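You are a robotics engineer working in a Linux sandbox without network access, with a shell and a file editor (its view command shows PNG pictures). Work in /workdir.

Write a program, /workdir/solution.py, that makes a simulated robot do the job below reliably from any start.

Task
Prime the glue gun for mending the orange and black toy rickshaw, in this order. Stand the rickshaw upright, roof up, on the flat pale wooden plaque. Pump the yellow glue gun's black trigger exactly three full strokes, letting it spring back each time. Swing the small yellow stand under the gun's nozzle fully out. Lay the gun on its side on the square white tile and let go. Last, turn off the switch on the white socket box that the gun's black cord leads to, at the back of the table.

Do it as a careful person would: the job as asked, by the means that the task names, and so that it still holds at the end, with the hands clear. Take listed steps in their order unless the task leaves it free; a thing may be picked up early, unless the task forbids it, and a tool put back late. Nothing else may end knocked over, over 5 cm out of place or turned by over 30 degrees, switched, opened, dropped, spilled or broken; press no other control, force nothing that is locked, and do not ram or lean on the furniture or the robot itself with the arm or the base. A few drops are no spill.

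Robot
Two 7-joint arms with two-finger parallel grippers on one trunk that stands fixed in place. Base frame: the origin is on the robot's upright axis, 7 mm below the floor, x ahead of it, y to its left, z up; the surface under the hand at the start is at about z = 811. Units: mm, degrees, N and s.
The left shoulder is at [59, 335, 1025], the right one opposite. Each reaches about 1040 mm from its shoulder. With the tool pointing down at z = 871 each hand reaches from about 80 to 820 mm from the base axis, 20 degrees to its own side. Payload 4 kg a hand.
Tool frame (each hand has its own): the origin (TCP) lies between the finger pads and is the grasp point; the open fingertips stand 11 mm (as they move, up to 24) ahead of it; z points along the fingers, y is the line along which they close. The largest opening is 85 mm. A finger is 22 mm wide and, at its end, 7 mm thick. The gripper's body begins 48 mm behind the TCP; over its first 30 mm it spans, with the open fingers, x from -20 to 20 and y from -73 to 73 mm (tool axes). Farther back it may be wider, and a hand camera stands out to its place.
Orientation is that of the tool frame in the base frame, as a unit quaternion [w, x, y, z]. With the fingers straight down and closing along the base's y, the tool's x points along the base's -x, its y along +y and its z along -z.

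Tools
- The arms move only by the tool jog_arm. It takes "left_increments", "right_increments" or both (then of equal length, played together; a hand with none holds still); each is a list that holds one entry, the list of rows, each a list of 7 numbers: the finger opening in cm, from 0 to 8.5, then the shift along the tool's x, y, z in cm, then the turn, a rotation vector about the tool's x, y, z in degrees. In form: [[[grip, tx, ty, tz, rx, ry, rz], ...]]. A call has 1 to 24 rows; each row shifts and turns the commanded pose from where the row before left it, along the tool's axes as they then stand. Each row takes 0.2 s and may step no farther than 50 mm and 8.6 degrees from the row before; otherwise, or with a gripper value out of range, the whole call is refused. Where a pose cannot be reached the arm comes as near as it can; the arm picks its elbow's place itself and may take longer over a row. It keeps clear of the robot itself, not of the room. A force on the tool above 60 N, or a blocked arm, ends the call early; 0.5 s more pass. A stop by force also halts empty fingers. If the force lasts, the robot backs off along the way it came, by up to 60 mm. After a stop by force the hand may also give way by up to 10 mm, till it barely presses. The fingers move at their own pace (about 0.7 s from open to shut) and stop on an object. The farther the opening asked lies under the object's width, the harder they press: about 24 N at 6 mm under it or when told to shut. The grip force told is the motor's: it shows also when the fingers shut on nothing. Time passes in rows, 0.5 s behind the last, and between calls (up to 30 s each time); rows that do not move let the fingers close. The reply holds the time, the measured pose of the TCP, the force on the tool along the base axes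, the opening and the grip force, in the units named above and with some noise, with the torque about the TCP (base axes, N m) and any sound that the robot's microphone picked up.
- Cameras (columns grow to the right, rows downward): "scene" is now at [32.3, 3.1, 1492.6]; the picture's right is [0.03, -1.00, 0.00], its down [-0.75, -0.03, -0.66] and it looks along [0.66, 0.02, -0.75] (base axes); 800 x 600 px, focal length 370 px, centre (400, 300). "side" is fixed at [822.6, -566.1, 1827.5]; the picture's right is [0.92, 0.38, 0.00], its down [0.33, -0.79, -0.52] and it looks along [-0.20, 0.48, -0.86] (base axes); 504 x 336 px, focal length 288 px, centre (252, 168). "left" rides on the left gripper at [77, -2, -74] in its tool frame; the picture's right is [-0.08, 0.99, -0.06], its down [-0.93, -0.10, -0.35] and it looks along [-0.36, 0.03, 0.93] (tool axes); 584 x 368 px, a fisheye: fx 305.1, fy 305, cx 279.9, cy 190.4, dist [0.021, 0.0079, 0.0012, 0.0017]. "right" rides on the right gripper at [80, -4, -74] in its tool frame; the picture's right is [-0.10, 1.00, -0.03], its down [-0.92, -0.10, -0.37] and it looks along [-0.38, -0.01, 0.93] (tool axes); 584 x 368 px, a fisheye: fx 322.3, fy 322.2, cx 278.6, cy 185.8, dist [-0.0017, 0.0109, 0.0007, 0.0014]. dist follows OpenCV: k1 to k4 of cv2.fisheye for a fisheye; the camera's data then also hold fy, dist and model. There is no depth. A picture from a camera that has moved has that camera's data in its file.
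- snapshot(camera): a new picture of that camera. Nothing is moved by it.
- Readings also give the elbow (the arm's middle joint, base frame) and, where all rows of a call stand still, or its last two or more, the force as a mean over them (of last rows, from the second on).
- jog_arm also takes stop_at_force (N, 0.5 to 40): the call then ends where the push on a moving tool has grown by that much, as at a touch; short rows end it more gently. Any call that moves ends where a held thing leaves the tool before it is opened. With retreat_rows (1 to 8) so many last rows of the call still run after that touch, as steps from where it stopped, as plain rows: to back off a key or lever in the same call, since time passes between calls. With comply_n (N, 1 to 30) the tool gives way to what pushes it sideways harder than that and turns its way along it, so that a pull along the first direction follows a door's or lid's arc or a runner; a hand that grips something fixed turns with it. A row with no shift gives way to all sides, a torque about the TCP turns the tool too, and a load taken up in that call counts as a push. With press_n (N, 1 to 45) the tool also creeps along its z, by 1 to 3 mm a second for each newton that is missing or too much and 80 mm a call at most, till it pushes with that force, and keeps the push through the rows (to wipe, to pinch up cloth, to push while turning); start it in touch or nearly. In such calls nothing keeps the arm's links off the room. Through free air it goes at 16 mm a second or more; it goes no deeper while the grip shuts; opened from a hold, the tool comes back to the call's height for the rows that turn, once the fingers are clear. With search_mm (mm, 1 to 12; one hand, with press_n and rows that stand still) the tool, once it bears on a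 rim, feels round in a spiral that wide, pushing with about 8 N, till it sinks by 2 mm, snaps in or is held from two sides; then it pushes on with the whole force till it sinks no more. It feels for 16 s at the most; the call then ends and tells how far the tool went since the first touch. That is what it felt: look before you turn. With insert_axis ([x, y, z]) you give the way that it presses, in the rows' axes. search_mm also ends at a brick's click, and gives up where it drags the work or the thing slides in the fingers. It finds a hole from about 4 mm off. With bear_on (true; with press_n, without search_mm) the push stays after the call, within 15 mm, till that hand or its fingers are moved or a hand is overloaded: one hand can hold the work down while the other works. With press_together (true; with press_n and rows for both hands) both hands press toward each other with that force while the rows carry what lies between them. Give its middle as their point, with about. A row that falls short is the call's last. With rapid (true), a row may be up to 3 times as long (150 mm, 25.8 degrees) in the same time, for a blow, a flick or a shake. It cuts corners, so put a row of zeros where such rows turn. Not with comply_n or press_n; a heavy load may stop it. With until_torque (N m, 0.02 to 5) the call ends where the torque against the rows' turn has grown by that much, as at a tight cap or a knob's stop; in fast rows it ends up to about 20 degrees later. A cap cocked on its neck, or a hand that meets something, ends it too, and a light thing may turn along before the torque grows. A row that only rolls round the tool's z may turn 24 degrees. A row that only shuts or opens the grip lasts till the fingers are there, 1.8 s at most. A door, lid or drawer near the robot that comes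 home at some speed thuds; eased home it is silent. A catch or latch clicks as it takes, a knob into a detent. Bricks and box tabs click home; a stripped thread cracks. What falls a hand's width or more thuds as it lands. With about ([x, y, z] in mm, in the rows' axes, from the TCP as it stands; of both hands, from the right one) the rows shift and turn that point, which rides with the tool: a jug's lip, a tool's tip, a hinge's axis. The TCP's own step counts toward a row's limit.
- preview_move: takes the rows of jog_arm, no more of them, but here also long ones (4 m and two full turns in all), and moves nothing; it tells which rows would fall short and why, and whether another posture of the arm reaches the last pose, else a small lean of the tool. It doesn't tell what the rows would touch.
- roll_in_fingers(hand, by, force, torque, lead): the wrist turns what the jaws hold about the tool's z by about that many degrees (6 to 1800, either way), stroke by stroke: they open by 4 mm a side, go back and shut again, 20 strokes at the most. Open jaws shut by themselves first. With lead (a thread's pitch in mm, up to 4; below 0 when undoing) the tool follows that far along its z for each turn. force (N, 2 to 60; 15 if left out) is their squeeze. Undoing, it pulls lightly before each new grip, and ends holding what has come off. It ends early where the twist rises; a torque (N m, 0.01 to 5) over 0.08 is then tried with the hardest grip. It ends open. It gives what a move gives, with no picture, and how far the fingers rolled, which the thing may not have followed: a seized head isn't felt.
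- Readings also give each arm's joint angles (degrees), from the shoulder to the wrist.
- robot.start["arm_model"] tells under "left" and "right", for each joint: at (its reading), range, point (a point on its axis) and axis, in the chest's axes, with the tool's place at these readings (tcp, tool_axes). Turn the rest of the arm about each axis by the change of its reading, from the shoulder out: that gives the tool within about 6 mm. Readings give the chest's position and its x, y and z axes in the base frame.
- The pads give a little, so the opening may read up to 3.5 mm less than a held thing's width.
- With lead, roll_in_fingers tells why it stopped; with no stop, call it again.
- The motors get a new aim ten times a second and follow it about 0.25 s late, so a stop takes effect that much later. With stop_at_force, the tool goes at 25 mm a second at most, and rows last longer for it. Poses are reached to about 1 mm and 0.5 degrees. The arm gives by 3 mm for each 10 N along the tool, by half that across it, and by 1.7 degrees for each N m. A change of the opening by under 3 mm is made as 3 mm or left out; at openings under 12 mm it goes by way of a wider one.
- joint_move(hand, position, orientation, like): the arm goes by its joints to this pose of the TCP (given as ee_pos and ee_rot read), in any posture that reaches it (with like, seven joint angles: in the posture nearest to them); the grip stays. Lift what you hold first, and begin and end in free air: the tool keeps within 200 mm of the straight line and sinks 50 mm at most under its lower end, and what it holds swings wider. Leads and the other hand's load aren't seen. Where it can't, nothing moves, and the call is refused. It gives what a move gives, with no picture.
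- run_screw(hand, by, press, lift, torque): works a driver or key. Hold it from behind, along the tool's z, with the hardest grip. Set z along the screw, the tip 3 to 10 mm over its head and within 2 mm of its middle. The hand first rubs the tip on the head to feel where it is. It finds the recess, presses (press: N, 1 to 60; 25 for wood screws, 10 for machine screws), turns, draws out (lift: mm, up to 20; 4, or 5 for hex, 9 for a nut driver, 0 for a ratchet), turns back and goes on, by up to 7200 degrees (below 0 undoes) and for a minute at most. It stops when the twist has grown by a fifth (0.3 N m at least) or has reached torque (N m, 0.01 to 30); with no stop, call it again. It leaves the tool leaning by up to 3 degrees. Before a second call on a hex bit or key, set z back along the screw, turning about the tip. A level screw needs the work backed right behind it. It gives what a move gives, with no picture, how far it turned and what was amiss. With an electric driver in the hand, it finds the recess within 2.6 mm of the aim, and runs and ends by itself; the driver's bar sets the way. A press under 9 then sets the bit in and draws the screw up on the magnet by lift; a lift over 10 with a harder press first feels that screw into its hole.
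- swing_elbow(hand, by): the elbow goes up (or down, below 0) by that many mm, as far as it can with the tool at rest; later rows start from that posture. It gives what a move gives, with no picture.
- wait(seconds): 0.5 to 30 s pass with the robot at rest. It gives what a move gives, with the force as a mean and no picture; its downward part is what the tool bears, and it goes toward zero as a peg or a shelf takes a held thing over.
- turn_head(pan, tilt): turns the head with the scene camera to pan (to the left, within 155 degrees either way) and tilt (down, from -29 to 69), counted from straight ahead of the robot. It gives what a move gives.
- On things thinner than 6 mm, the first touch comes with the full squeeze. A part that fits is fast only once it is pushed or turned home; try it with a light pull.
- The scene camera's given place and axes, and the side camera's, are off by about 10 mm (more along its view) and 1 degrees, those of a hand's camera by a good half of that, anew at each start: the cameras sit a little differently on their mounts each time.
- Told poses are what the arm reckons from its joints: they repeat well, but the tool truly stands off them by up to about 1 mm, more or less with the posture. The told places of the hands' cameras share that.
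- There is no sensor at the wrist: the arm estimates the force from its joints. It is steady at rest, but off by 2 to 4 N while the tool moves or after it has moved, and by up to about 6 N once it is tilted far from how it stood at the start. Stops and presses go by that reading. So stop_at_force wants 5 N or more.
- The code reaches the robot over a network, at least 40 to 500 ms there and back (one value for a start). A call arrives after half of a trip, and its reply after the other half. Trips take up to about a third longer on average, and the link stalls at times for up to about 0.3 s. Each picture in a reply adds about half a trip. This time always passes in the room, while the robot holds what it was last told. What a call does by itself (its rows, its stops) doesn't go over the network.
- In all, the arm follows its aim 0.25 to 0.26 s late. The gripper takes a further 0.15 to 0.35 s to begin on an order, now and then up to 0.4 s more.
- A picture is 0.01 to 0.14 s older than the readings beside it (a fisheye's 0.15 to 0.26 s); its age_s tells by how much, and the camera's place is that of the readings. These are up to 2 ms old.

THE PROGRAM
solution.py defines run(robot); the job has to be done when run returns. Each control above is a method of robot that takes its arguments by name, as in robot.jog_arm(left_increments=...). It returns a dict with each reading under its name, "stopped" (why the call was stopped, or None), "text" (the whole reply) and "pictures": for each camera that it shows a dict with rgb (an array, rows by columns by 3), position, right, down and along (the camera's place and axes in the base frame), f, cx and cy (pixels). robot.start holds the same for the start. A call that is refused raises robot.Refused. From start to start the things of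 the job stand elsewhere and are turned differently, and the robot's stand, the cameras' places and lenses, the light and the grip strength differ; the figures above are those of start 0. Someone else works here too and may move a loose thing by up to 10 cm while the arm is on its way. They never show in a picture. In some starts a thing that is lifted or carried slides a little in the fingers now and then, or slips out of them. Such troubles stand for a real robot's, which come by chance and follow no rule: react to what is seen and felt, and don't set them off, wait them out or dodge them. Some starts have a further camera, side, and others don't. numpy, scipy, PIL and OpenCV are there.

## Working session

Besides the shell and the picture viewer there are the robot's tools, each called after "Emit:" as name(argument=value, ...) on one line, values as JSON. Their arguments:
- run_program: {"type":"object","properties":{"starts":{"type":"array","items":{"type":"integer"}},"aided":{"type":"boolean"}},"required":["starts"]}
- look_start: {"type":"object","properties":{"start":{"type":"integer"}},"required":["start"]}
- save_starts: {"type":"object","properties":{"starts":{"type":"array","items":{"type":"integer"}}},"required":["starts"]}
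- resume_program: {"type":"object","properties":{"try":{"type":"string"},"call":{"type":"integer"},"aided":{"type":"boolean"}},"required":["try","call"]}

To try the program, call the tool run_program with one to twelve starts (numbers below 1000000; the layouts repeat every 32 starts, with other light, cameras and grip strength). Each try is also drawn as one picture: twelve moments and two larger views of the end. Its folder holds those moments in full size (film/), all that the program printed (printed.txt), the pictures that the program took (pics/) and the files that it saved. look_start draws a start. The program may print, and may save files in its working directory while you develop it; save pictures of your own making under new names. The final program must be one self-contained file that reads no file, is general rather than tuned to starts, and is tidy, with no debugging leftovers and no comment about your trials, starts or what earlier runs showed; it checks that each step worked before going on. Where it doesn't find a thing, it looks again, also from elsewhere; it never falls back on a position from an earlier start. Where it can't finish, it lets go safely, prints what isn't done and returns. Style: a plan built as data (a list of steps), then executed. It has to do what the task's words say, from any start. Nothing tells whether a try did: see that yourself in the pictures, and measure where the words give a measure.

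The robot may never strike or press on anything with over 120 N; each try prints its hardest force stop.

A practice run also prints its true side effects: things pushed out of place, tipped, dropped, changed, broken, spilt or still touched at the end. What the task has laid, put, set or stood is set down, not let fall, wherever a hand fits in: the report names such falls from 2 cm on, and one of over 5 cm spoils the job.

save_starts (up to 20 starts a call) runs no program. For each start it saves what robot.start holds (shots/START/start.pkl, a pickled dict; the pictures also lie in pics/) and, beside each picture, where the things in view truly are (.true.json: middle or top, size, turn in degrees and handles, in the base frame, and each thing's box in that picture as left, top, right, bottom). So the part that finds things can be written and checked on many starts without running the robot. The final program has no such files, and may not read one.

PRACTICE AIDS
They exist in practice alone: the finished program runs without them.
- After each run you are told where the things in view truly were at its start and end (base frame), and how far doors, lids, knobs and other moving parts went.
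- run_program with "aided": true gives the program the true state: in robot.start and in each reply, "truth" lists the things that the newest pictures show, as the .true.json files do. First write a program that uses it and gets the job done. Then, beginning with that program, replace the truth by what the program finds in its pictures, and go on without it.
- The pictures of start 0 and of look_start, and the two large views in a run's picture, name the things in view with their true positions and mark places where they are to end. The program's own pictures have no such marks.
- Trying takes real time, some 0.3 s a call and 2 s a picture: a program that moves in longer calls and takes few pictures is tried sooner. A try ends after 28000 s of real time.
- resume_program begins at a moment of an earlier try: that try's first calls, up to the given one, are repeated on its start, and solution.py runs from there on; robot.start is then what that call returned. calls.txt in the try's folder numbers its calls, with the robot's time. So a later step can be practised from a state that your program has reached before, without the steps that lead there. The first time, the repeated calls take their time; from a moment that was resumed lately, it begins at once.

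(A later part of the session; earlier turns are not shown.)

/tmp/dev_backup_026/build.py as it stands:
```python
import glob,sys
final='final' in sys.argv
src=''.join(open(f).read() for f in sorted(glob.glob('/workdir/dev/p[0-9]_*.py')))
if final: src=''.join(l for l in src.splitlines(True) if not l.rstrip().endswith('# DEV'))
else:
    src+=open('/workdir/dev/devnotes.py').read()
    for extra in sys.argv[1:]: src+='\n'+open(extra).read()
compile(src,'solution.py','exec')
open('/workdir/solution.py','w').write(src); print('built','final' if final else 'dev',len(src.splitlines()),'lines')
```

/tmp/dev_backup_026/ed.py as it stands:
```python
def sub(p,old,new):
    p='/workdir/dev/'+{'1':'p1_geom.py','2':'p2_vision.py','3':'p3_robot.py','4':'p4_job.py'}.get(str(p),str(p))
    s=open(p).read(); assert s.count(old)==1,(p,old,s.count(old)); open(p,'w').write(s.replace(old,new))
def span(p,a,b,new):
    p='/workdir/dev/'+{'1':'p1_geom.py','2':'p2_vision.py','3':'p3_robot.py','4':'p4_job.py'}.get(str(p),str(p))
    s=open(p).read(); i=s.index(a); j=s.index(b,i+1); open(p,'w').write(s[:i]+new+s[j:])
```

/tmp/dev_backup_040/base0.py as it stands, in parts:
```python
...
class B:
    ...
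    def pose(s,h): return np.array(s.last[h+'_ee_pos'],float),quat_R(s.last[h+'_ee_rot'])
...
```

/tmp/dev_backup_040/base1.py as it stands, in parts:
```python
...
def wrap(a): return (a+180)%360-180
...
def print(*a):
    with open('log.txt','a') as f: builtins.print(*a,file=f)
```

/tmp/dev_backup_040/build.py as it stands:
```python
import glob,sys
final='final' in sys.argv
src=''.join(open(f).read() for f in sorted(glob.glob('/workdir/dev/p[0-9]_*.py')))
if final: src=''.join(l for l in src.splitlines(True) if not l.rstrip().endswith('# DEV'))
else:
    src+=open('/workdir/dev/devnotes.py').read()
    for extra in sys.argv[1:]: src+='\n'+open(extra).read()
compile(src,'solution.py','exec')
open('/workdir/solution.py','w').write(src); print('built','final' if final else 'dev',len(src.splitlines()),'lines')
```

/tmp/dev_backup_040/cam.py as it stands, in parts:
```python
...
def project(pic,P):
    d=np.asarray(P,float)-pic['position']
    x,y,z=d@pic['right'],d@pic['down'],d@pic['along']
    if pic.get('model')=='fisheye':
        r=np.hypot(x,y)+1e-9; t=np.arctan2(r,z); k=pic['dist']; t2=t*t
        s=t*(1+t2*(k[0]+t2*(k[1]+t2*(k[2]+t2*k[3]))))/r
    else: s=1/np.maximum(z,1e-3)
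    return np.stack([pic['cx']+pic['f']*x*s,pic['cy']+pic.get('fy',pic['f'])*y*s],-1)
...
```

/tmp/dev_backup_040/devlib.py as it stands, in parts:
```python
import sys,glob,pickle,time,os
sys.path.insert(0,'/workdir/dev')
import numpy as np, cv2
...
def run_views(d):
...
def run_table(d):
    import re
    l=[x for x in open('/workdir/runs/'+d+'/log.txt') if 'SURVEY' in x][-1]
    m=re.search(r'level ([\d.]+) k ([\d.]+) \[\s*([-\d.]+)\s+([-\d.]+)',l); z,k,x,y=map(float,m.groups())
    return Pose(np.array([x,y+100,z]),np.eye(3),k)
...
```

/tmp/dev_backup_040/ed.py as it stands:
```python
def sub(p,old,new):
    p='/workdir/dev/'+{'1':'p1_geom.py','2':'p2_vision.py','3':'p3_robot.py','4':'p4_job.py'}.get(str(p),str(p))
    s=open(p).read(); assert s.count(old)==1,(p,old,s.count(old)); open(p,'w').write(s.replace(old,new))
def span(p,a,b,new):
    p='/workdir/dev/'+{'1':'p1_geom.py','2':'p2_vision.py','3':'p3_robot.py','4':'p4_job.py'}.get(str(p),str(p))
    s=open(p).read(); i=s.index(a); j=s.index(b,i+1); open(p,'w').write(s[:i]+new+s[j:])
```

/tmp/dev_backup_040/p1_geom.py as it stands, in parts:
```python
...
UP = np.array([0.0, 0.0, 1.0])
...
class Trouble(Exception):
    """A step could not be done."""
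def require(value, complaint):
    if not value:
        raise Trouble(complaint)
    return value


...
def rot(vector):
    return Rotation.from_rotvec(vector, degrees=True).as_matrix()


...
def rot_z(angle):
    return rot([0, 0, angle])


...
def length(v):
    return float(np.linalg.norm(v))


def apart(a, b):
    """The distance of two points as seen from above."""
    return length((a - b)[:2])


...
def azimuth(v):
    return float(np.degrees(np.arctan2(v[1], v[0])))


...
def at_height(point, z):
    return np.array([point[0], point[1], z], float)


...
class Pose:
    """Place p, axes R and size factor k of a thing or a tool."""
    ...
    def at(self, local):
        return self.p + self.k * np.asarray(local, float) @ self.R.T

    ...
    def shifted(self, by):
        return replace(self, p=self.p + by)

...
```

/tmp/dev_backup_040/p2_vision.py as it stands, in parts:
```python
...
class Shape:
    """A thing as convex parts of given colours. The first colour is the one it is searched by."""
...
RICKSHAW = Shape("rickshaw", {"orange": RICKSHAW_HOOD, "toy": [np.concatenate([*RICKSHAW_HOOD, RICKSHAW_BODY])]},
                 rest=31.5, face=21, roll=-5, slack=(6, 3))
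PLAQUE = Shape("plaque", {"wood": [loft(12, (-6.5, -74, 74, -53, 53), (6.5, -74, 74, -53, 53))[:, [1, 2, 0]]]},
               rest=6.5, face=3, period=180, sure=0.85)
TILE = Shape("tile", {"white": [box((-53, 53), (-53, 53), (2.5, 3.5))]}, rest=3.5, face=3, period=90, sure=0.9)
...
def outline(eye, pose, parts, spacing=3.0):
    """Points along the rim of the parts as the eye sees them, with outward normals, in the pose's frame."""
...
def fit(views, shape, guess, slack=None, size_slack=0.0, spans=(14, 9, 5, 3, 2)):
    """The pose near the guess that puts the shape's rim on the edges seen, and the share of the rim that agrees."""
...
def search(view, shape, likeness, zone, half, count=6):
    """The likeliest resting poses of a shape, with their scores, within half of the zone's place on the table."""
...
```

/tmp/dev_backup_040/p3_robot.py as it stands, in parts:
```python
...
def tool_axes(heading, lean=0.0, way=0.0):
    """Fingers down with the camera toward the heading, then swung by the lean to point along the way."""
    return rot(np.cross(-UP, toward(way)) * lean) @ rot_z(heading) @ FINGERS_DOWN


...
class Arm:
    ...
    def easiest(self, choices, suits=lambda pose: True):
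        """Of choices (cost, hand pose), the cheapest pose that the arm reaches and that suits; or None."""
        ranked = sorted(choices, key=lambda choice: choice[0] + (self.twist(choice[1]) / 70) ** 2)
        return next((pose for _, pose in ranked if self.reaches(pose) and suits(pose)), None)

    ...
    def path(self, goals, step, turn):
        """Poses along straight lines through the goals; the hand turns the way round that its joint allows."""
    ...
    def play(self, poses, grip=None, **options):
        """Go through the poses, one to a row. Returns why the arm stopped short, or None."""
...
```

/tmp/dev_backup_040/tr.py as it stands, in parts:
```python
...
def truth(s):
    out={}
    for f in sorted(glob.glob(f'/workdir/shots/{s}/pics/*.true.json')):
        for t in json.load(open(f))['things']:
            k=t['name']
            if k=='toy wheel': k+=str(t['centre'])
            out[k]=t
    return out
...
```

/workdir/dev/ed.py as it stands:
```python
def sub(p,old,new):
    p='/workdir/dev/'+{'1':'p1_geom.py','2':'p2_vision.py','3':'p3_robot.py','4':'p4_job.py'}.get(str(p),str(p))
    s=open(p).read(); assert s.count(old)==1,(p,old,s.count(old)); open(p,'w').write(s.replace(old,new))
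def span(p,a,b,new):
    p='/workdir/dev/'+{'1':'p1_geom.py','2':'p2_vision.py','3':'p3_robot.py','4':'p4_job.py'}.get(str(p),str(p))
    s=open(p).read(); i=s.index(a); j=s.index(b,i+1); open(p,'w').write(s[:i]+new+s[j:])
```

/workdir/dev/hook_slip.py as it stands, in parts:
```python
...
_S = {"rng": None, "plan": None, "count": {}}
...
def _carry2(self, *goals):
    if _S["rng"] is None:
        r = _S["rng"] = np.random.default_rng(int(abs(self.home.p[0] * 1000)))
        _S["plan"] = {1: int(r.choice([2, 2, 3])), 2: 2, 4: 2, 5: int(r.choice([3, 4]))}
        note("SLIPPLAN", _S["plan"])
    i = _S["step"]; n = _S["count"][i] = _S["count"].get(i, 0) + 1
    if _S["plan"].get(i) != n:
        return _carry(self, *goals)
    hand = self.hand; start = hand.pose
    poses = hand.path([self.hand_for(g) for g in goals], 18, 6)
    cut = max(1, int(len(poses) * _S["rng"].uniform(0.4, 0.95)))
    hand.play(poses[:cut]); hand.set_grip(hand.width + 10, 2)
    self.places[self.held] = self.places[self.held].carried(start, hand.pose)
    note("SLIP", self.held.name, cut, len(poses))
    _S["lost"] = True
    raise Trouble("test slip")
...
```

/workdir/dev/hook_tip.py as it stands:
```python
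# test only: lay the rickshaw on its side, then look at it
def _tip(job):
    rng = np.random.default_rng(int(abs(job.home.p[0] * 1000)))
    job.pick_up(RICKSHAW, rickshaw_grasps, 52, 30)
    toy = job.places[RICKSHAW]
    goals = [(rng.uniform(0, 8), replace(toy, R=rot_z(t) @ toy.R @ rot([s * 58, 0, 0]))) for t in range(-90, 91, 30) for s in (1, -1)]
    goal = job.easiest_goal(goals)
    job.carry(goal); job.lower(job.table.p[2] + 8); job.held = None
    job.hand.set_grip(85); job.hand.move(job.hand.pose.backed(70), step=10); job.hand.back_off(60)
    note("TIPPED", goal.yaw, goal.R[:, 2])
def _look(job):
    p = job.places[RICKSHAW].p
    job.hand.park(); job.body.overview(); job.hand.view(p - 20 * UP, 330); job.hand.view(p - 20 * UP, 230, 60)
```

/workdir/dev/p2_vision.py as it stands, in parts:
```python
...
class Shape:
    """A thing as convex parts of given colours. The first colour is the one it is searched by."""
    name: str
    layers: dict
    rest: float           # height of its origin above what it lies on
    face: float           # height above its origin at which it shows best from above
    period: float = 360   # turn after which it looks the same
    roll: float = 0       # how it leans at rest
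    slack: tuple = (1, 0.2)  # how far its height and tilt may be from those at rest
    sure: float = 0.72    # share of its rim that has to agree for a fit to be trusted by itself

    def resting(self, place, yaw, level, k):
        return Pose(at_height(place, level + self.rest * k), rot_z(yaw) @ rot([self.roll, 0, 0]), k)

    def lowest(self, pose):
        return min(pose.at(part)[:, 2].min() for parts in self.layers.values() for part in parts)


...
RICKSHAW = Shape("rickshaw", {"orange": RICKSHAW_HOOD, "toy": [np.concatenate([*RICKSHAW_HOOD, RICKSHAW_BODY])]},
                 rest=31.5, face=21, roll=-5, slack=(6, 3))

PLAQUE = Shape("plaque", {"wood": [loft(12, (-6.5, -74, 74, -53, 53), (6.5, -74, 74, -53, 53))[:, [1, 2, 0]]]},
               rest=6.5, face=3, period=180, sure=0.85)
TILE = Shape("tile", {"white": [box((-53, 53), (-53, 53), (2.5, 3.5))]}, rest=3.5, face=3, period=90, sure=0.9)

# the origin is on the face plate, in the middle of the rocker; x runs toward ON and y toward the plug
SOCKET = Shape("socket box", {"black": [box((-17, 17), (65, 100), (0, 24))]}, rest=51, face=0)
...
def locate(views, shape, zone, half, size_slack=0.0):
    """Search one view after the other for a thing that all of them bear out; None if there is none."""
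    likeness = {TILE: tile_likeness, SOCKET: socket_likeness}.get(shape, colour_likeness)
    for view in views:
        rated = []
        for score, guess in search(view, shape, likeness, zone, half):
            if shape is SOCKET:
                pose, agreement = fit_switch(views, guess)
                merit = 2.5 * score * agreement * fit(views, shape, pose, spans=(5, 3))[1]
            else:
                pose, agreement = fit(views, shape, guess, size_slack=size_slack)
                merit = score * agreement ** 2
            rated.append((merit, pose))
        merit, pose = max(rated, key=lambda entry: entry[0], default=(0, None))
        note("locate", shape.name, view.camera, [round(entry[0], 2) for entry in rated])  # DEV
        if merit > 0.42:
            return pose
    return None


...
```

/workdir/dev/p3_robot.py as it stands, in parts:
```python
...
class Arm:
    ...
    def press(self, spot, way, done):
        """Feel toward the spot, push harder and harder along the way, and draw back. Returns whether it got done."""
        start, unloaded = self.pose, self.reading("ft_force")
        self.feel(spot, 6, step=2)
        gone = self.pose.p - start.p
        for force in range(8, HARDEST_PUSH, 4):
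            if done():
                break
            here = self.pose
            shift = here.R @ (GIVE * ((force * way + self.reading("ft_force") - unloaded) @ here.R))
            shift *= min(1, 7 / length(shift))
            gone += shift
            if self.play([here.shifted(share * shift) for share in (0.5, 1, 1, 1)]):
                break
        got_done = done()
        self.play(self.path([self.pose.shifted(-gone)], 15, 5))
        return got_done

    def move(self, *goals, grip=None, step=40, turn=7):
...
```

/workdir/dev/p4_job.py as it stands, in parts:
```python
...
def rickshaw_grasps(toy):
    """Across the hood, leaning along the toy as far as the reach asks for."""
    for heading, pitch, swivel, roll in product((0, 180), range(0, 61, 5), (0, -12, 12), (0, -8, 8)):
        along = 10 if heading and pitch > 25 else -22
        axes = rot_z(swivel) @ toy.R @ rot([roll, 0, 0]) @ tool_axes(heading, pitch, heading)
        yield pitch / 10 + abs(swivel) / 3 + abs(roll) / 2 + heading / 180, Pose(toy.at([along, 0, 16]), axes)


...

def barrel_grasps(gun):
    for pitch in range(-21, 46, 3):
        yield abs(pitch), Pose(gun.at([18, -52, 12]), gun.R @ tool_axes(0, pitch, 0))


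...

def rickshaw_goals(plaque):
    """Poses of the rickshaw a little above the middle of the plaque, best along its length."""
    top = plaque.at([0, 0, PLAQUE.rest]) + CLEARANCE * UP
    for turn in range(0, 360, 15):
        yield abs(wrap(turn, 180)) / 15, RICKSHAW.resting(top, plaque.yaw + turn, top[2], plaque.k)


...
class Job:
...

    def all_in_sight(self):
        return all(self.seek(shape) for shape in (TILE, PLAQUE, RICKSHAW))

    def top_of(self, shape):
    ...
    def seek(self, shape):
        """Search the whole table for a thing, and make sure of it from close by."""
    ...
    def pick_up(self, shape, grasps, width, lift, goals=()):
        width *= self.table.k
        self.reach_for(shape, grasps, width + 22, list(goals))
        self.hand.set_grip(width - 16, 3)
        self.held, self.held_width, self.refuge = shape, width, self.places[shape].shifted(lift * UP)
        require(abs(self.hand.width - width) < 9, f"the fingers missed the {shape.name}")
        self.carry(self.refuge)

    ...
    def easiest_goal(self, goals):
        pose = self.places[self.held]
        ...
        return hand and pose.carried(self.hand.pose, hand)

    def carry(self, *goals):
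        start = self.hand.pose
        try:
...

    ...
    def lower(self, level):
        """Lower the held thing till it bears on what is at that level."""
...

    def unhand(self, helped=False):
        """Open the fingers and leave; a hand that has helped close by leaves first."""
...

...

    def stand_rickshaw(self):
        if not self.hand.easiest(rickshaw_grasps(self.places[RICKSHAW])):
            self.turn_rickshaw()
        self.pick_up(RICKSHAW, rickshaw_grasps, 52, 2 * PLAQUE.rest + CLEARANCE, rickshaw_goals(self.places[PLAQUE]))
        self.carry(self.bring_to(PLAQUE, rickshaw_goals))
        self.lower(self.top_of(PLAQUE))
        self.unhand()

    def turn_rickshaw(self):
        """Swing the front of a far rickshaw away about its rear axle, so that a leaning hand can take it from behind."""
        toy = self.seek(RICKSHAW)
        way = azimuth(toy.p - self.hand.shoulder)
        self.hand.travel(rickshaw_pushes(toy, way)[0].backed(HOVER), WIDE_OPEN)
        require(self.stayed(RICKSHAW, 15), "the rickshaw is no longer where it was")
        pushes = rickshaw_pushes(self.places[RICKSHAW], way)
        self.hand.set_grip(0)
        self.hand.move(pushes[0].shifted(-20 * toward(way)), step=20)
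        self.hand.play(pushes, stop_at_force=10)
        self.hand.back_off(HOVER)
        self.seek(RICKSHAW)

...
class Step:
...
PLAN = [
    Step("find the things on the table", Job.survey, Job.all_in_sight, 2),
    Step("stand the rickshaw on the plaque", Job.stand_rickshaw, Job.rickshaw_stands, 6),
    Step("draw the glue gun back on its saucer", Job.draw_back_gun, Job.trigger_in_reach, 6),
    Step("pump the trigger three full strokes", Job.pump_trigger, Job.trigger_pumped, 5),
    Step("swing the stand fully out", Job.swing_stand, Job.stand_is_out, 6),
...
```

Emit:
run_program(starts=[161,164,167,173,179], aided=true)

```text
start 161: the program ran to its end; ended at 118 s after 54 calls; force stops 0; side effects: none; picture: runs/045_start161/film.png
truly, at the start (base frame, mm): toy rickshaw middle [497.0, 202.0, 822.0], turned -17.0 degrees; wooden plaque middle [254.0, 268.0, 797.0], turned -2.0 degrees; glue gun trigger middle [592.0, -7.0, 812.0], slid to -0.0 (shut 0.0, open 15.0); glue gun stand middle [674.0, -15.0, 822.0], turned to 0.0 degrees (shut 0.0, open 80.0); glue gun middle [609.0, 9.0, 814.0], turned 4.0 degrees; ceramic tile middle [274.0, 74.0, 794.0], turned 96.0 degrees; socket switch middle [874.0, -495.0, 844.0], turned to 10.0 degrees (shut -10.0, open 10.0); toy wheel middle [456.0, 188.0, 800.0], turned -26.0 degrees; toy wheel middle [692.0, 190.0, 794.0], turned -94.0 degrees; toy wheel middle [706.0, 206.0, 794.0], turned -69.0 degrees; toy wheel middle [716.0, 188.0, 794.0], turned -45.0 degrees; rear axle middle [533.0, -208.0, 803.0], turned to 0.0 degrees (shut 0.0, open 360.0); red paint jar middle [686.0, 78.0, 811.0], turned -122.0 degrees; toy truck middle [538.0, -245.0, 817.0], turned -82.0 degrees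; yellow paint jar middle [675.0, 46.0, 811.0], turned -154.0 degrees; orange paint jar middle [721.0, 81.0, 811.0], turned -129.0 degrees
truly, at the end (base frame, mm): toy rickshaw middle [507.0, 240.0, 817.0], turned -28.0 degrees; wooden plaque middle [254.0, 268.0, 797.0], turned -2.0 degrees; glue gun trigger middle [592.0, -7.0, 812.0], slid to -0.0 (shut 0.0, open 15.0); glue gun stand middle [674.0, -15.0, 822.0], turned to 0.0 degrees (shut 0.0, open 80.0); glue gun middle [609.0, 9.0, 814.0], turned 4.0 degrees; ceramic tile middle [274.0, 74.0, 794.0], turned 96.0 degrees; socket switch middle [874.0, -495.0, 844.0], turned to 10.0 degrees (shut -10.0, open 10.0); clay pot middle [555.0, -391.0, 827.0], turned -94.0 degrees; toy wheel middle [465.0, 233.0, 840.0], turned -106.0 degrees; front axle middle [543.0, -278.0, 803.0], turned to 0.0 degrees (shut 0.0, open 360.0)
truly, parts that move: glue gun trigger slides from 0 (shut) to 15 (open) mm: -0 at the start, -0 to -0 on the way, -0 at the end; glue gun stand turns from 0 (shut) to 80 (open) degrees: 0 at the start, 0 to 0 on the way, 0 at the end; socket switch turns from -10 (shut) to 10 (open) degrees: 10 at the start, 10 to 10 on the way, 10 at the end; rear axle turns from 0 (shut) to 360 (open) degrees: 0 at the start, 0 to 0 on the way, 0 at the end; front axle turns from 0 (shut) to 360 (open) degrees: 0 at the start, 0 to 0 on the way, 0 at the end
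All steps done.

start 164: the program ran to its end; ended at 134 s after 54 calls; force stops 0; side effects: none; picture: runs/045_start164/film.png
truly, at the start (base frame, mm): toy rickshaw middle [558.0, 476.0, 762.0], turned 89.0 degrees; wooden plaque middle [346.0, 307.0, 739.0], turned 89.0 degrees; glue gun trigger middle [632.0, -6.0, 753.0], slid to -0.0 (shut 0.0, open 14.0); glue gun stand middle [708.0, -17.0, 762.0], turned to 0.0 degrees (shut 0.0, open 80.0); glue gun middle [649.0, 8.0, 754.0], turned 1.0 degrees; ceramic tile middle [326.0, -189.0, 736.0], turned -173.0 degrees; socket switch middle [874.0, -469.0, 782.0], turned to 10.0 degrees (shut -10.0, open 10.0); toy truck middle [573.0, -224.0, 757.0], turned -84.0 degrees; rear axle middle [570.0, -189.0, 744.0], turned to 0.0 degrees (shut 0.0, open 360.0); glue gun cord middle [554.0, -249.0, 739.0]; front axle middle [576.0, -255.0, 744.0], turned to 0.0 degrees (shut 0.0, open 360.0); clay pot middle [582.0, -360.0, 766.0], turned -96.0 degrees; toy wheel middle [734.0, 173.0, 736.0], turned -96.0 degrees; toy wheel middle [747.0, 188.0, 736.0], turned -71.0 degrees; red paint jar middle [723.0, 70.0, 751.0], turned -124.0 degrees; toy wheel middle [756.0, 170.0, 736.0], turned -46.0 degrees
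truly, at the end (base frame, mm): toy rickshaw middle [545.0, 497.0, 757.0], turned 24.0 degrees; wooden plaque middle [346.0, 307.0, 739.0], turned 89.0 degrees; glue gun trigger middle [632.0, -6.0, 753.0], slid to -0.0 (shut 0.0, open 14.0); glue gun stand middle [708.0, -17.0, 762.0], turned to 0.0 degrees (shut 0.0, open 80.0); glue gun middle [649.0, 8.0, 754.0], turned 1.0 degrees; ceramic tile middle [326.0, -189.0, 736.0], turned -173.0 degrees; socket switch middle [874.0, -469.0, 782.0], turned to 10.0 degrees (shut -10.0, open 10.0); toy wheel middle [526.0, 462.0, 779.0], turned -54.0 degrees
truly, parts that move: glue gun trigger slides from 0 (shut) to 14 (open) mm: -0 at the start, -0 to -0 on the way, -0 at the end; glue gun stand turns from 0 (shut) to 80 (open) degrees: 0 at the start, 0 to 0 on the way, 0 at the end; socket switch turns from -10 (shut) to 10 (open) degrees: 10 at the start, 10 to 10 on the way, 10 at the end; rear axle turns from 0 (shut) to 360 (open) degrees: 0 at the start, 0 to 0 on the way, 0 at the end; front axle turns from 0 (shut) to 360 (open) degrees: 0 at the start, 0 to 0 on the way, 0 at the end
All steps done.

start 167: the program ran to its end; ended at 131 s after 54 calls; force stops 0; side effects: none; picture: runs/045_start167/film.png
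truly, at the start (base frame, mm): toy rickshaw middle [577.0, 361.0, 754.0], turned -70.0 degrees; wooden plaque middle [344.0, 249.0, 730.0], turned 32.0 degrees; glue gun trigger middle [598.0, -5.0, 744.0], slid to -0.0 (shut 0.0, open 13.0); glue gun stand middle [673.0, -12.0, 753.0], turned to 0.0 degrees (shut 0.0, open 80.0); glue gun middle [614.0, 10.0, 746.0], turned 3.0 degrees; ceramic tile middle [309.0, -8.0, 728.0], turned 79.0 degrees; socket switch middle [854.0, -449.0, 773.0], turned to 10.0 degrees (shut -10.0, open 10.0); toy wheel middle [545.0, 383.0, 733.0], turned -76.0 degrees; toy wheel middle [690.0, 174.0, 728.0], turned -94.0 degrees; toy wheel middle [703.0, 189.0, 728.0], turned -69.0 degrees; toy wheel middle [712.0, 172.0, 728.0], turned -44.0 degrees; newspaper middle [760.0, 257.0, 725.0], its own corners [[662.0, 429.0, 747.0], [608.0, 110.0, 731.0], [867.0, 74.0, 725.0], [913.0, 404.0, 729.0]], 100% lying open; red paint jar middle [684.0, 73.0, 743.0], turned -122.0 degrees; orange paint jar middle [716.0, 75.0, 743.0], turned -129.0 degrees; yellow paint jar middle [675.0, 44.0, 743.0], turned -154.0 degrees; rear axle middle [544.0, -187.0, 736.0], turned to 0.0 degrees (shut 0.0, open 360.0)
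truly, at the end (base frame, mm): toy rickshaw middle [583.0, 337.0, 749.0], turned 23.0 degrees; wooden plaque middle [344.0, 249.0, 730.0], turned 32.0 degrees; glue gun trigger middle [598.0, -5.0, 744.0], slid to -0.0 (shut 0.0, open 13.0); glue gun stand middle [673.0, -12.0, 753.0], turned to 0.0 degrees (shut 0.0, open 80.0); glue gun middle [614.0, 10.0, 746.0], turned 3.0 degrees; ceramic tile middle [309.0, -8.0, 728.0], turned 79.0 degrees; socket switch middle [854.0, -449.0, 773.0], turned to 10.0 degrees (shut -10.0, open 10.0)
truly, parts that move: glue gun trigger slides from 0 (shut) to 13 (open) mm: -0 at the start, -0 to -0 on the way, -0 at the end; glue gun stand turns from 0 (shut) to 80 (open) degrees: 0 at the start, 0 to 0 on the way, 0 at the end; socket switch turns from -10 (shut) to 10 (open) degrees: 10 at the start, 10 to 10 on the way, 10 at the end; rear axle turns from 0 (shut) to 360 (open) degrees: 0 at the start, 0 to 0 on the way, 0 at the end; front axle turns from 0 (shut) to 360 (open) degrees: 0 at the start, 0 to 0 on the way, 0 at the end
All steps done.

start 173: the program ran to its end; ended at 131 s after 53 calls; force stops 0; side effects: none; picture: runs/045_start173/film.png
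truly, at the start (base frame, mm): toy rickshaw middle [533.0, 347.0, 852.0], turned -160.0 degrees; wooden plaque middle [289.0, 631.0, 826.0], turned -96.0 degrees; glue gun trigger middle [611.0, 110.0, 841.0], slid to -0.0 (shut 0.0, open 15.0); glue gun stand middle [695.0, 111.0, 851.0], turned to 0.0 degrees (shut 0.0, open 80.0); glue gun middle [627.0, 128.0, 843.0], turned 10.0 degrees; ceramic tile middle [270.0, -111.0, 823.0], turned -14.0 degrees; socket switch middle [953.0, -352.0, 873.0], turned to 10.0 degrees (shut -10.0, open 10.0); red paint jar middle [697.0, 208.0, 840.0], turned -115.0 degrees; toy wheel middle [690.0, 322.0, 822.0], turned -87.0 degrees; yellow paint jar middle [690.0, 174.0, 840.0], turned -147.0 degrees; toy wheel middle [702.0, 339.0, 822.0], turned -62.0 degrees; toy wheel middle [715.0, 322.0, 822.0], turned -37.0 degrees; orange paint jar middle [732.0, 215.0, 840.0], turned -122.0 degrees; blue paint jar middle [724.0, 181.0, 840.0], turned -157.0 degrees; green paint jar middle [756.0, 190.0, 840.0], turned -149.0 degrees; clay saucer middle [719.0, 90.0, 826.0], turned -87.0 degrees
truly, at the end (base frame, mm): toy rickshaw middle [540.0, 328.0, 846.0], turned -159.0 degrees; wooden plaque middle [289.0, 631.0, 826.0], turned -96.0 degrees; glue gun trigger middle [611.0, 110.0, 841.0], slid to -0.0 (shut 0.0, open 15.0); glue gun stand middle [695.0, 111.0, 851.0], turned to 0.0 degrees (shut 0.0, open 80.0); glue gun middle [627.0, 128.0, 843.0], turned 10.0 degrees; ceramic tile middle [270.0, -111.0, 823.0], turned -14.0 degrees; socket switch middle [953.0, -352.0, 873.0], turned to 10.0 degrees (shut -10.0, open 10.0); toy wheel middle [562.0, 365.0, 870.0], turned 124.0 degrees
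truly, parts that move: glue gun trigger slides from 0 (shut) to 15 (open) mm: -0 at the start, -0 to -0 on the way, -0 at the end; glue gun stand turns from 0 (shut) to 80 (open) degrees: 0 at the start, 0 to 0 on the way, 0 at the end; socket switch turns from -10 (shut) to 10 (open) degrees: 10 at the start, 10 to 10 on the way, 10 at the end; rear axle turns from 0 (shut) to 360 (open) degrees: 0 at the start, 0 to 0 on the way, 0 at the end; front axle turns from 0 (shut) to 360 (open) degrees: 0 at the start, 0 to 0 on the way, 0 at the end
All steps done.

start 179: the program ran to its end; ended at 117 s after 54 calls; force stops 0; side effects: none; picture: runs/045_start179/film.png
truly, at the start (base frame, mm): toy rickshaw middle [505.0, 366.0, 806.0], turned 137.0 degrees; wooden plaque middle [366.0, 356.0, 782.0], turned 78.0 degrees; glue gun trigger middle [658.0, 161.0, 796.0], slid to -0.0 (shut 0.0, open 14.0); glue gun stand middle [739.0, 155.0, 806.0], turned to 0.0 degrees (shut 0.0, open 80.0); glue gun middle [675.0, 177.0, 798.0], turned 5.0 degrees; ceramic tile middle [376.0, 189.0, 779.0], turned 43.0 degrees; socket switch middle [947.0, -309.0, 827.0], turned to 10.0 degrees (shut -10.0, open 10.0); toy truck middle [612.0, -73.0, 801.0], turned -80.0 degrees; rear axle middle [606.0, -37.0, 788.0], turned to 0.0 degrees (shut 0.0, open 360.0); front axle middle [617.0, -106.0, 788.0], turned to 0.0 degrees (shut 0.0, open 360.0); glue gun cord middle [615.0, -113.0, 782.0]; yellow paint jar middle [739.0, 216.0, 795.0], turned -152.0 degrees; red paint jar middle [748.0, 247.0, 795.0], turned -120.0 degrees; clay pot middle [631.0, -216.0, 811.0], turned -92.0 degrees; toy wheel middle [752.0, 357.0, 778.0], turned -92.0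 degrees
truly, at the end (base frame, mm): toy rickshaw middle [516.0, 392.0, 801.0], turned 177.0 degrees; wooden plaque middle [366.0, 356.0, 782.0], turned 78.0 degrees; glue gun trigger middle [658.0, 161.0, 796.0], slid to -0.0 (shut 0.0, open 14.0); glue gun stand middle [739.0, 155.0, 806.0], turned to 0.0 degrees (shut 0.0, open 80.0); glue gun middle [675.0, 177.0, 798.0], turned 5.0 degrees; ceramic tile middle [376.0, 189.0, 779.0], turned 43.0 degrees; socket switch middle [947.0, -309.0, 827.0], turned to 10.0 degrees (shut -10.0, open 10.0)
truly, parts that move: glue gun trigger slides from 0 (shut) to 14 (open) mm: -0 at the start, -0 to -0 on the way, -0 at the end; glue gun stand turns from 0 (shut) to 80 (open) degrees: 0 at the start, 0 to 0 on the way, 0 at the end; socket switch turns from -10 (shut) to 10 (open) degrees: 10 at the start, 10 to 10 on the way, 10 at the end; rear axle turns from 0 (shut) to 360 (open) degrees: 0 at the start, 0 to 0 on the way, 0 at the end; front axle turns from 0 (shut) to 360 (open) degrees: 0 at the start, 0 to 0 on the way, 0 at the end
All steps done.
```

```bash
cd /workdir && cat > /tmp/tip.py <<'E'
import sys; sys.path.insert(0,'/workdir/dev')
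from devlib import *
FALLEN=[Shape("fallen rickshaw",{c:[p@rot([-s,0,0]) for p in ps] for c,ps in RICKSHAW.layers.items()},rest=26,face=15,slack=(6,6)) for s in (90,-90)]
rows=[]
for s in (161,164,167,173,179):
    d=f'045_start{s}'; V=run_views(d); T=run_table(d); t=V[-1].truth['toy rickshaw']; print(s,t)
    ims=[]
    for v in V[-3:]:
        c=v.project(np.array([t['centre']]))[0]; r=75*v.focal[0]/length(v.eye-t['centre']); S=250/(2*r)
        M=np.array([[S,0,125-S*c[0]],[0,S,125-S*c[1]]]); a=cv2.warpAffine(v.rgb[...,::-1].copy(),M,(250,250))
        zone=replace(T,p=at_height(t['centre'],T.p[2])); out=[]; best=(0,)
        for sh in (RICKSHAW,*FALLEN):
            rated=[]
            for score,g in search(v,sh,colour_likeness,zone,150):
                p,ag=fit([v],sh,g); rated.append((score*ag**2,score,ag,p))
            m=max(rated,key=lambda e:e[0]); out.append(f'{m[0]:.2f} ({m[1]:.2f} {m[2]:.2f}) {m[3].p-t["centre"]} {wrap(m[3].yaw-t["yaw"]):.0f}')
            if m[0]>best[0]: best=(m[0],sh,m[3])
        print('  ',v.camera,' | '.join(out))
        for col,parts in zip(((255,0,0),(0,255,0)),best[1].layers.values()):
            for p in (v.project(best[2].at(outline(v.eye,best[2],parts)[0]))-c)*S+125: cv2.circle(a,tuple(p.astype(int)),1,col,-1)
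        ims.append(a)
    rows.append(np.vstack(ims))
cv2.imwrite('/tmp/tip.png',np.hstack(rows))
E
python3 /tmp/tip.py
```

```text
161 {'name': 'toy rickshaw', 'centre': [507.0, 240.0, 817.0], 'size': [99.0, 52.0, 65.0], 'yaw': -28.0, 'tilt': 90, 'foot_top_z': [791.0, 843.0]}
   scene 0.09 (0.38 0.49) [-2.  -1.   1.4] 174 | 0.13 (0.55 0.49) [-2.7  7.5 -3. ] -156 | 0.20 (0.58 0.59) [ 4.6  1.3 -5.2] 1
   left 0.10 (0.28 0.62) [0.2 4.6 7.2] 180 | 0.28 (0.51 0.75) [ -2.1   9.4 -10.9] -177 | 0.55 (0.69 0.89) [ 2.4  4.9 -4.8] 2
   left 0.08 (0.25 0.55) [0.1 3.  5.7] 2 | 0.19 (0.44 0.65) [-0.7  5.2 -7.5] -179 | 0.44 (0.60 0.85) [ 2.6  3.7 -3.3] 2
164 {'name': 'toy rickshaw', 'centre': [545.0, 497.0, 757.0], 'size': [92.0, 49.0, 61.0], 'yaw': 24.0, 'tilt': 90, 'foot_top_z': [733.0, 781.0]}
   scene 0.17 (0.38 0.67) [-13.8  -6.1   6.5] -175 | 0.42 (0.64 0.81) [-8.9 -3.1  1.1] -170 | 0.38 (0.60 0.79) [ 0.8  2.6 -2. ] 7
   left 0.09 (0.25 0.62) [-2.7  1.9 10. ] 180 | 0.14 (0.42 0.59) [-4.9  1.1 -6.3] -180 | 0.27 (0.61 0.66) [-2.6  1.1 -1.1] 3
   left 0.10 (0.27 0.60) [-3.4  1.4  9.2] 1 | 0.22 (0.45 0.70) [-3.9 -2.6 -4.2] 179 | 0.40 (0.65 0.78) [-1.2 -0.8  0.9] 1
167 {'name': 'toy rickshaw', 'centre': [583.0, 337.0, 749.0], 'size': [90.0, 48.0, 60.0], 'yaw': 23.0, 'tilt': 90, 'foot_top_z': [725.0, 772.0]}
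   scene 0.22 (0.45 0.70) [-10.1  -8.    9.5] -175 | 0.49 (0.60 0.91) [ 0.3 -1.3  1.7] -3 | 0.37 (0.53 0.84) [-4.3 -3.2  1.1] 178
   left 0.13 (0.29 0.68) [-0.7 -2.1  4.9] 179 | 0.57 (0.71 0.89) [ 1.9 -3.4 -3.7] -2 | 0.29 (0.51 0.75) [-1.2 -3.6 -4.4] 178
   left 0.16 (0.41 0.62) [-3.1  0.7  6.4] 179 | 0.35 (0.76 0.68) [ 2.9 -6.4 -2.5] 0 | 0.26 (0.75 0.59) [  1.2 -14.2 -12.4] 178
173 {'name': 'toy rickshaw', 'centre': [540.0, 328.0, 846.0], 'size': [101.0, 54.0, 67.0], 'yaw': -159.0, 'tilt': 90, 'foot_top_z': [819.0, 873.0]}
   scene 0.12 (0.31 0.63) [ 5.6 -3.1  5.5] -180 | 0.43 (0.51 0.92) [8.2 1.7 0.3] -176 | 0.53 (0.60 0.94) [ 1.9 -1.2 -1.1] 5
   left 0.11 (0.28 0.64) [ 1.2 -2.2  6.9] 1 | 0.25 (0.50 0.72) [ 4.4 -5.3 -7.3] -178 | 0.56 (0.70 0.89) [ 1.8 -5.6 -1.3] 3
   left 0.16 (0.71 0.47) [ 137.  -186.1   11. ] 65 | 0.22 (0.62 0.60) [4.7 0.7 2.8] -176 | 0.33 (0.69 0.70) [ 0.8 -3.4  0.8] 1
179 {'name': 'toy rickshaw', 'centre': [516.0, 392.0, 801.0], 'size': [97.0, 51.0, 64.0], 'yaw': 177.0, 'tilt': 90, 'foot_top_z': [775.0, 827.0]}
   scene 0.14 (0.33 0.64) [ 0.1 -0.1  1.9] -3 | 0.24 (0.52 0.68) [ 3.6  3.3 -4. ] 1 | 0.19 (0.43 0.66) [ 7.9  2.1 -2.6] -180
   left 0.12 (0.23 0.71) [1.  3.3 2.3] -180 | 0.41 (0.60 0.82) [-0.9  5.7 -5.4] -4 | 0.25 (0.41 0.78) [ 2.9  6.2 -9.8] 178
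   left 0.10 (0.25 0.64) [ 4.3 -1.6  6.5] 178 | 0.34 (0.61 0.74) [-0.3  1.  -1.2] -2 | 0.21 (0.41 0.71) [ 6.1 -2.2 -4.1] 178
```

View /tmp/tip.png

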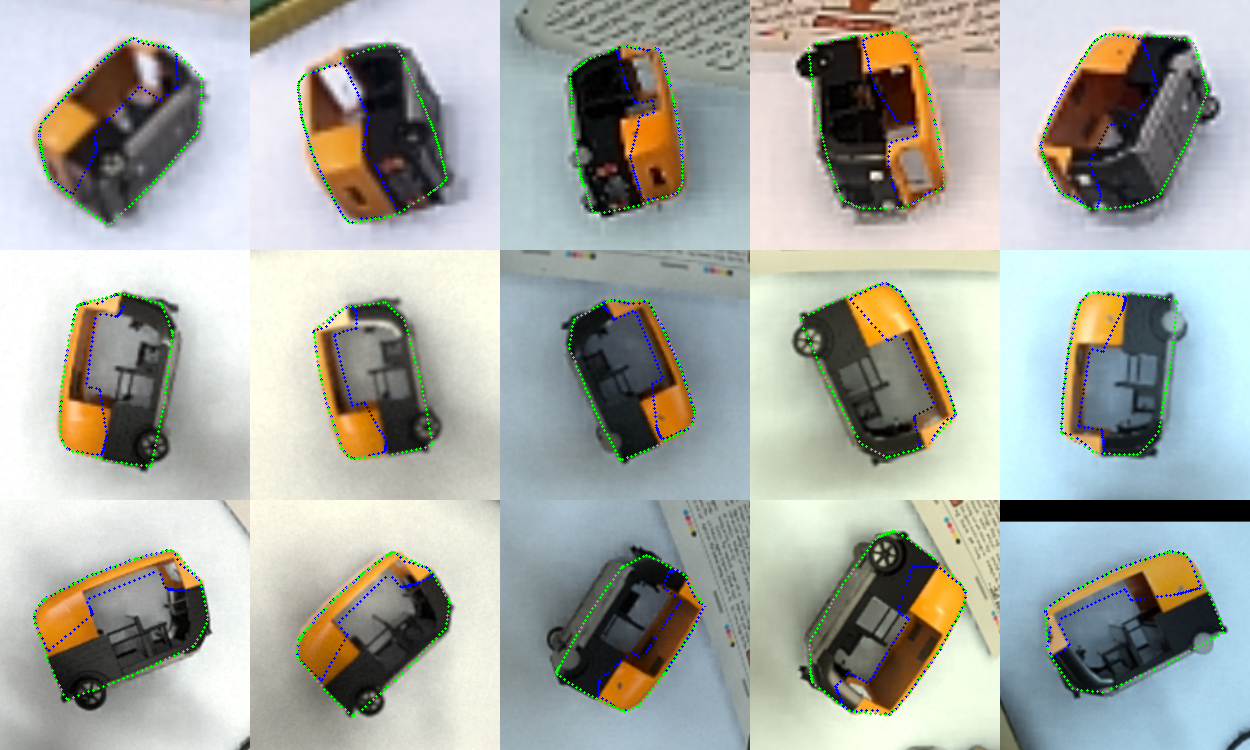

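```bash
cd /workdir/dev && python3 - <<'E'
from ed import *
sub(2,'''    sure: float = 0.72    # share of its rim that has to agree for a fit to be trusted by itself
''','''    sure: float = 0.72    # share of its rim that has to agree for a fit to be trusted by itself
    merit: float = 0.42   # least rating at which a search takes something for this thing
''')
sub(2,'''                 rest=31.5, face=21, roll=-5, slack=(6, 3))
''','''                 rest=31.5, face=21, roll=-5, slack=(6, 3))

# lying on one side or the other, with the roof toward y
FALLEN_RICKSHAWS = [Shape("fallen rickshaw", {colour: [part[:, [0, 2, 1]] * [front, 1, 1] for part in parts]
                                              for colour, parts in RICKSHAW.layers.items()},
                          rest=26, face=15, slack=(5, 4), sure=0.62, merit=0.25) for front in (1, -1)]
''')
sub(2,'if merit > 0.42:','if merit > shape.merit:')
sub(4,'def barrel_grasps(gun):','''def fallen_grasps(toy):
    """By the roof and the floor of a rickshaw that lies on its side."""
    for heading, pitch in product((0, 180), range(0, 51, 10)):
        yield pitch / 5, Pose(toy.at([0, 1, 15]), toy.R @ tool_axes(heading, pitch, heading))


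def barrel_grasps(gun):''')
sub(4,'def rickshaw_goals(plaque):','''def righting_goals(toy, way):
    """Poses of a fallen rickshaw from which it settles on its wheels, best with the hand pointing along the way."""
    for turn in range(-105, 106, 15):
        yield abs(turn) / 45, Pose(toy.p + 30 * UP, rot_z(way - 90 + turn) @ rot([62, 0, 0]), toy.k)


def rickshaw_goals(plaque):''')
sub(4,'''    def all_in_sight(self):
        return all(self.seek(shape) for shape in (TILE, PLAQUE, RICKSHAW))
''','''    def supports_in_sight(self):
        return all(self.seek(shape) for shape in (TILE, PLAQUE))
''')
sub(4,'Job.all_in_sight','Job.supports_in_sight')
sub(4,'''    def stand_rickshaw(self):
        if not self.hand.easiest(rickshaw_grasps(self.places[RICKSHAW])):
''','''    def stand_rickshaw(self):
        shape = self.find_rickshaw()
        if shape in FALLEN_RICKSHAWS:
            self.right_rickshaw(shape)
        if not self.hand.easiest(rickshaw_grasps(self.places[RICKSHAW])):
''')
sub(4,'''    def turn_rickshaw(self):''','''    def find_rickshaw(self):
        """Returns the shape in which the rickshaw is found: on its wheels, or on either side."""
        for shape in (RICKSHAW, *FALLEN_RICKSHAWS):
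            with suppress(Trouble):
                self.seek(shape)
                return shape
        raise Trouble("the rickshaw is not in sight")

    def right_rickshaw(self, shape):
        toy = self.places[shape]
        goals = list(righting_goals(toy, azimuth(toy.p - self.hand.shoulder)))
        self.pick_up(shape, fallen_grasps, 60, 26, goals)
        self.carry(require(self.easiest_goal(goals), "the hand cannot turn the rickshaw upright"))
        self.lower(self.table.p[2])
        self.unhand()
        self.seek(RICKSHAW)

    def turn_rickshaw(self):''')
sub(4,'''        toy = self.seek(RICKSHAW)
        way''','''        toy = self.places[RICKSHAW]
        way''')
sub(3,'''        """Feel toward the spot, push harder and harder along the way, and draw back. Returns whether it got done."""''','''        """Feel toward the spot, push harder and harder along the way till it is done, and draw back."""''')
sub(3,'''        got_done = done()
        self.play(self.path([self.pose.shifted(-gone)], 15, 5))
        return got_done
''','''        self.play(self.path([self.pose.shifted(-gone)], 15, 5))
''')
E
cat > hook_tipfirst.py <<'E'
def _tip_step(job):
    job.seek(RICKSHAW); _tip(job)
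PLAN.insert(1, Step("tip", _tip_step, lambda j: True, 1))
E
python3 - <<'E'
import re
s=open('hook_slip.py').read()
s=s.replace('''{1: int(r.choice([2, 2, 3])), 2: 2, 4: 2, 5: int(r.choice([3, 4]))}''','''{"tile": 2}''')
s+='''
_bring = Job.bring_to
def _bring2(self, support, *a):
    if support is TILE: _S["step"] = "tile"
    return _bring(self, support, *a)
Job.bring_to = _bring2
'''
open('hook_slip2.py','w').write(s)
E
cd .. && python3 dev/build.py dev/hook_tip.py dev/hook_tipfirst.py dev/hook_slip2.py
cat > /tmp/fp.py <<'E'
import sys; sys.path.insert(0,'/workdir/dev')
from devlib import *
for s in (161,167,173):
    d=f'045_start{s}'; V=run_views(d); T=run_table(d); t=V[-1].truth['toy rickshaw']; t0=V[0].truth['toy rickshaw']
    out=[]
    for v in V[1:7:2]+V[-3:-2]:
        best=(0,)
        for sh in FALLEN_RICKSHAWS:
            for score,g in search(v,sh,colour_likeness,T,500):
                p,ag=fit([v],sh,g)
                if apart(p.p,np.array(t['centre']))>90 and score*ag**2>best[0]: best=(round(score*ag**2,2),p.p[:2].round())
        out.append(best)
    print(s,out)
E
python3 /tmp/fp.py
```

```text
built dev 1600 lines
161 [(0.08, array([533.,  13.])), (0.09, array([560., -23.])), (0.1, array([582., -57.])), (0.12, array([566., -22.]))]
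167 [(0.11, array([587., -19.])), (0.07, array([541.,   8.])), (0.07, array([716.,  34.])), (0.12, array([574., -18.]))]
173 [(0.28, array([ 618., -294.])), (0.07, array([580.,  90.])), (0.09, array([726., 200.])), (0.22, array([ 629., -293.]))]
```

```bash
cd /workdir/dev && python3 - <<'E'
from ed import *
sub(2,'sure=0.62, merit=0.25)','sure=0.62, merit=0.3)')
E
cd .. && python3 dev/build.py dev/hook_tip.py dev/hook_tipfirst.py dev/hook_slip2.py
```

```text
built dev 1600 lines
```

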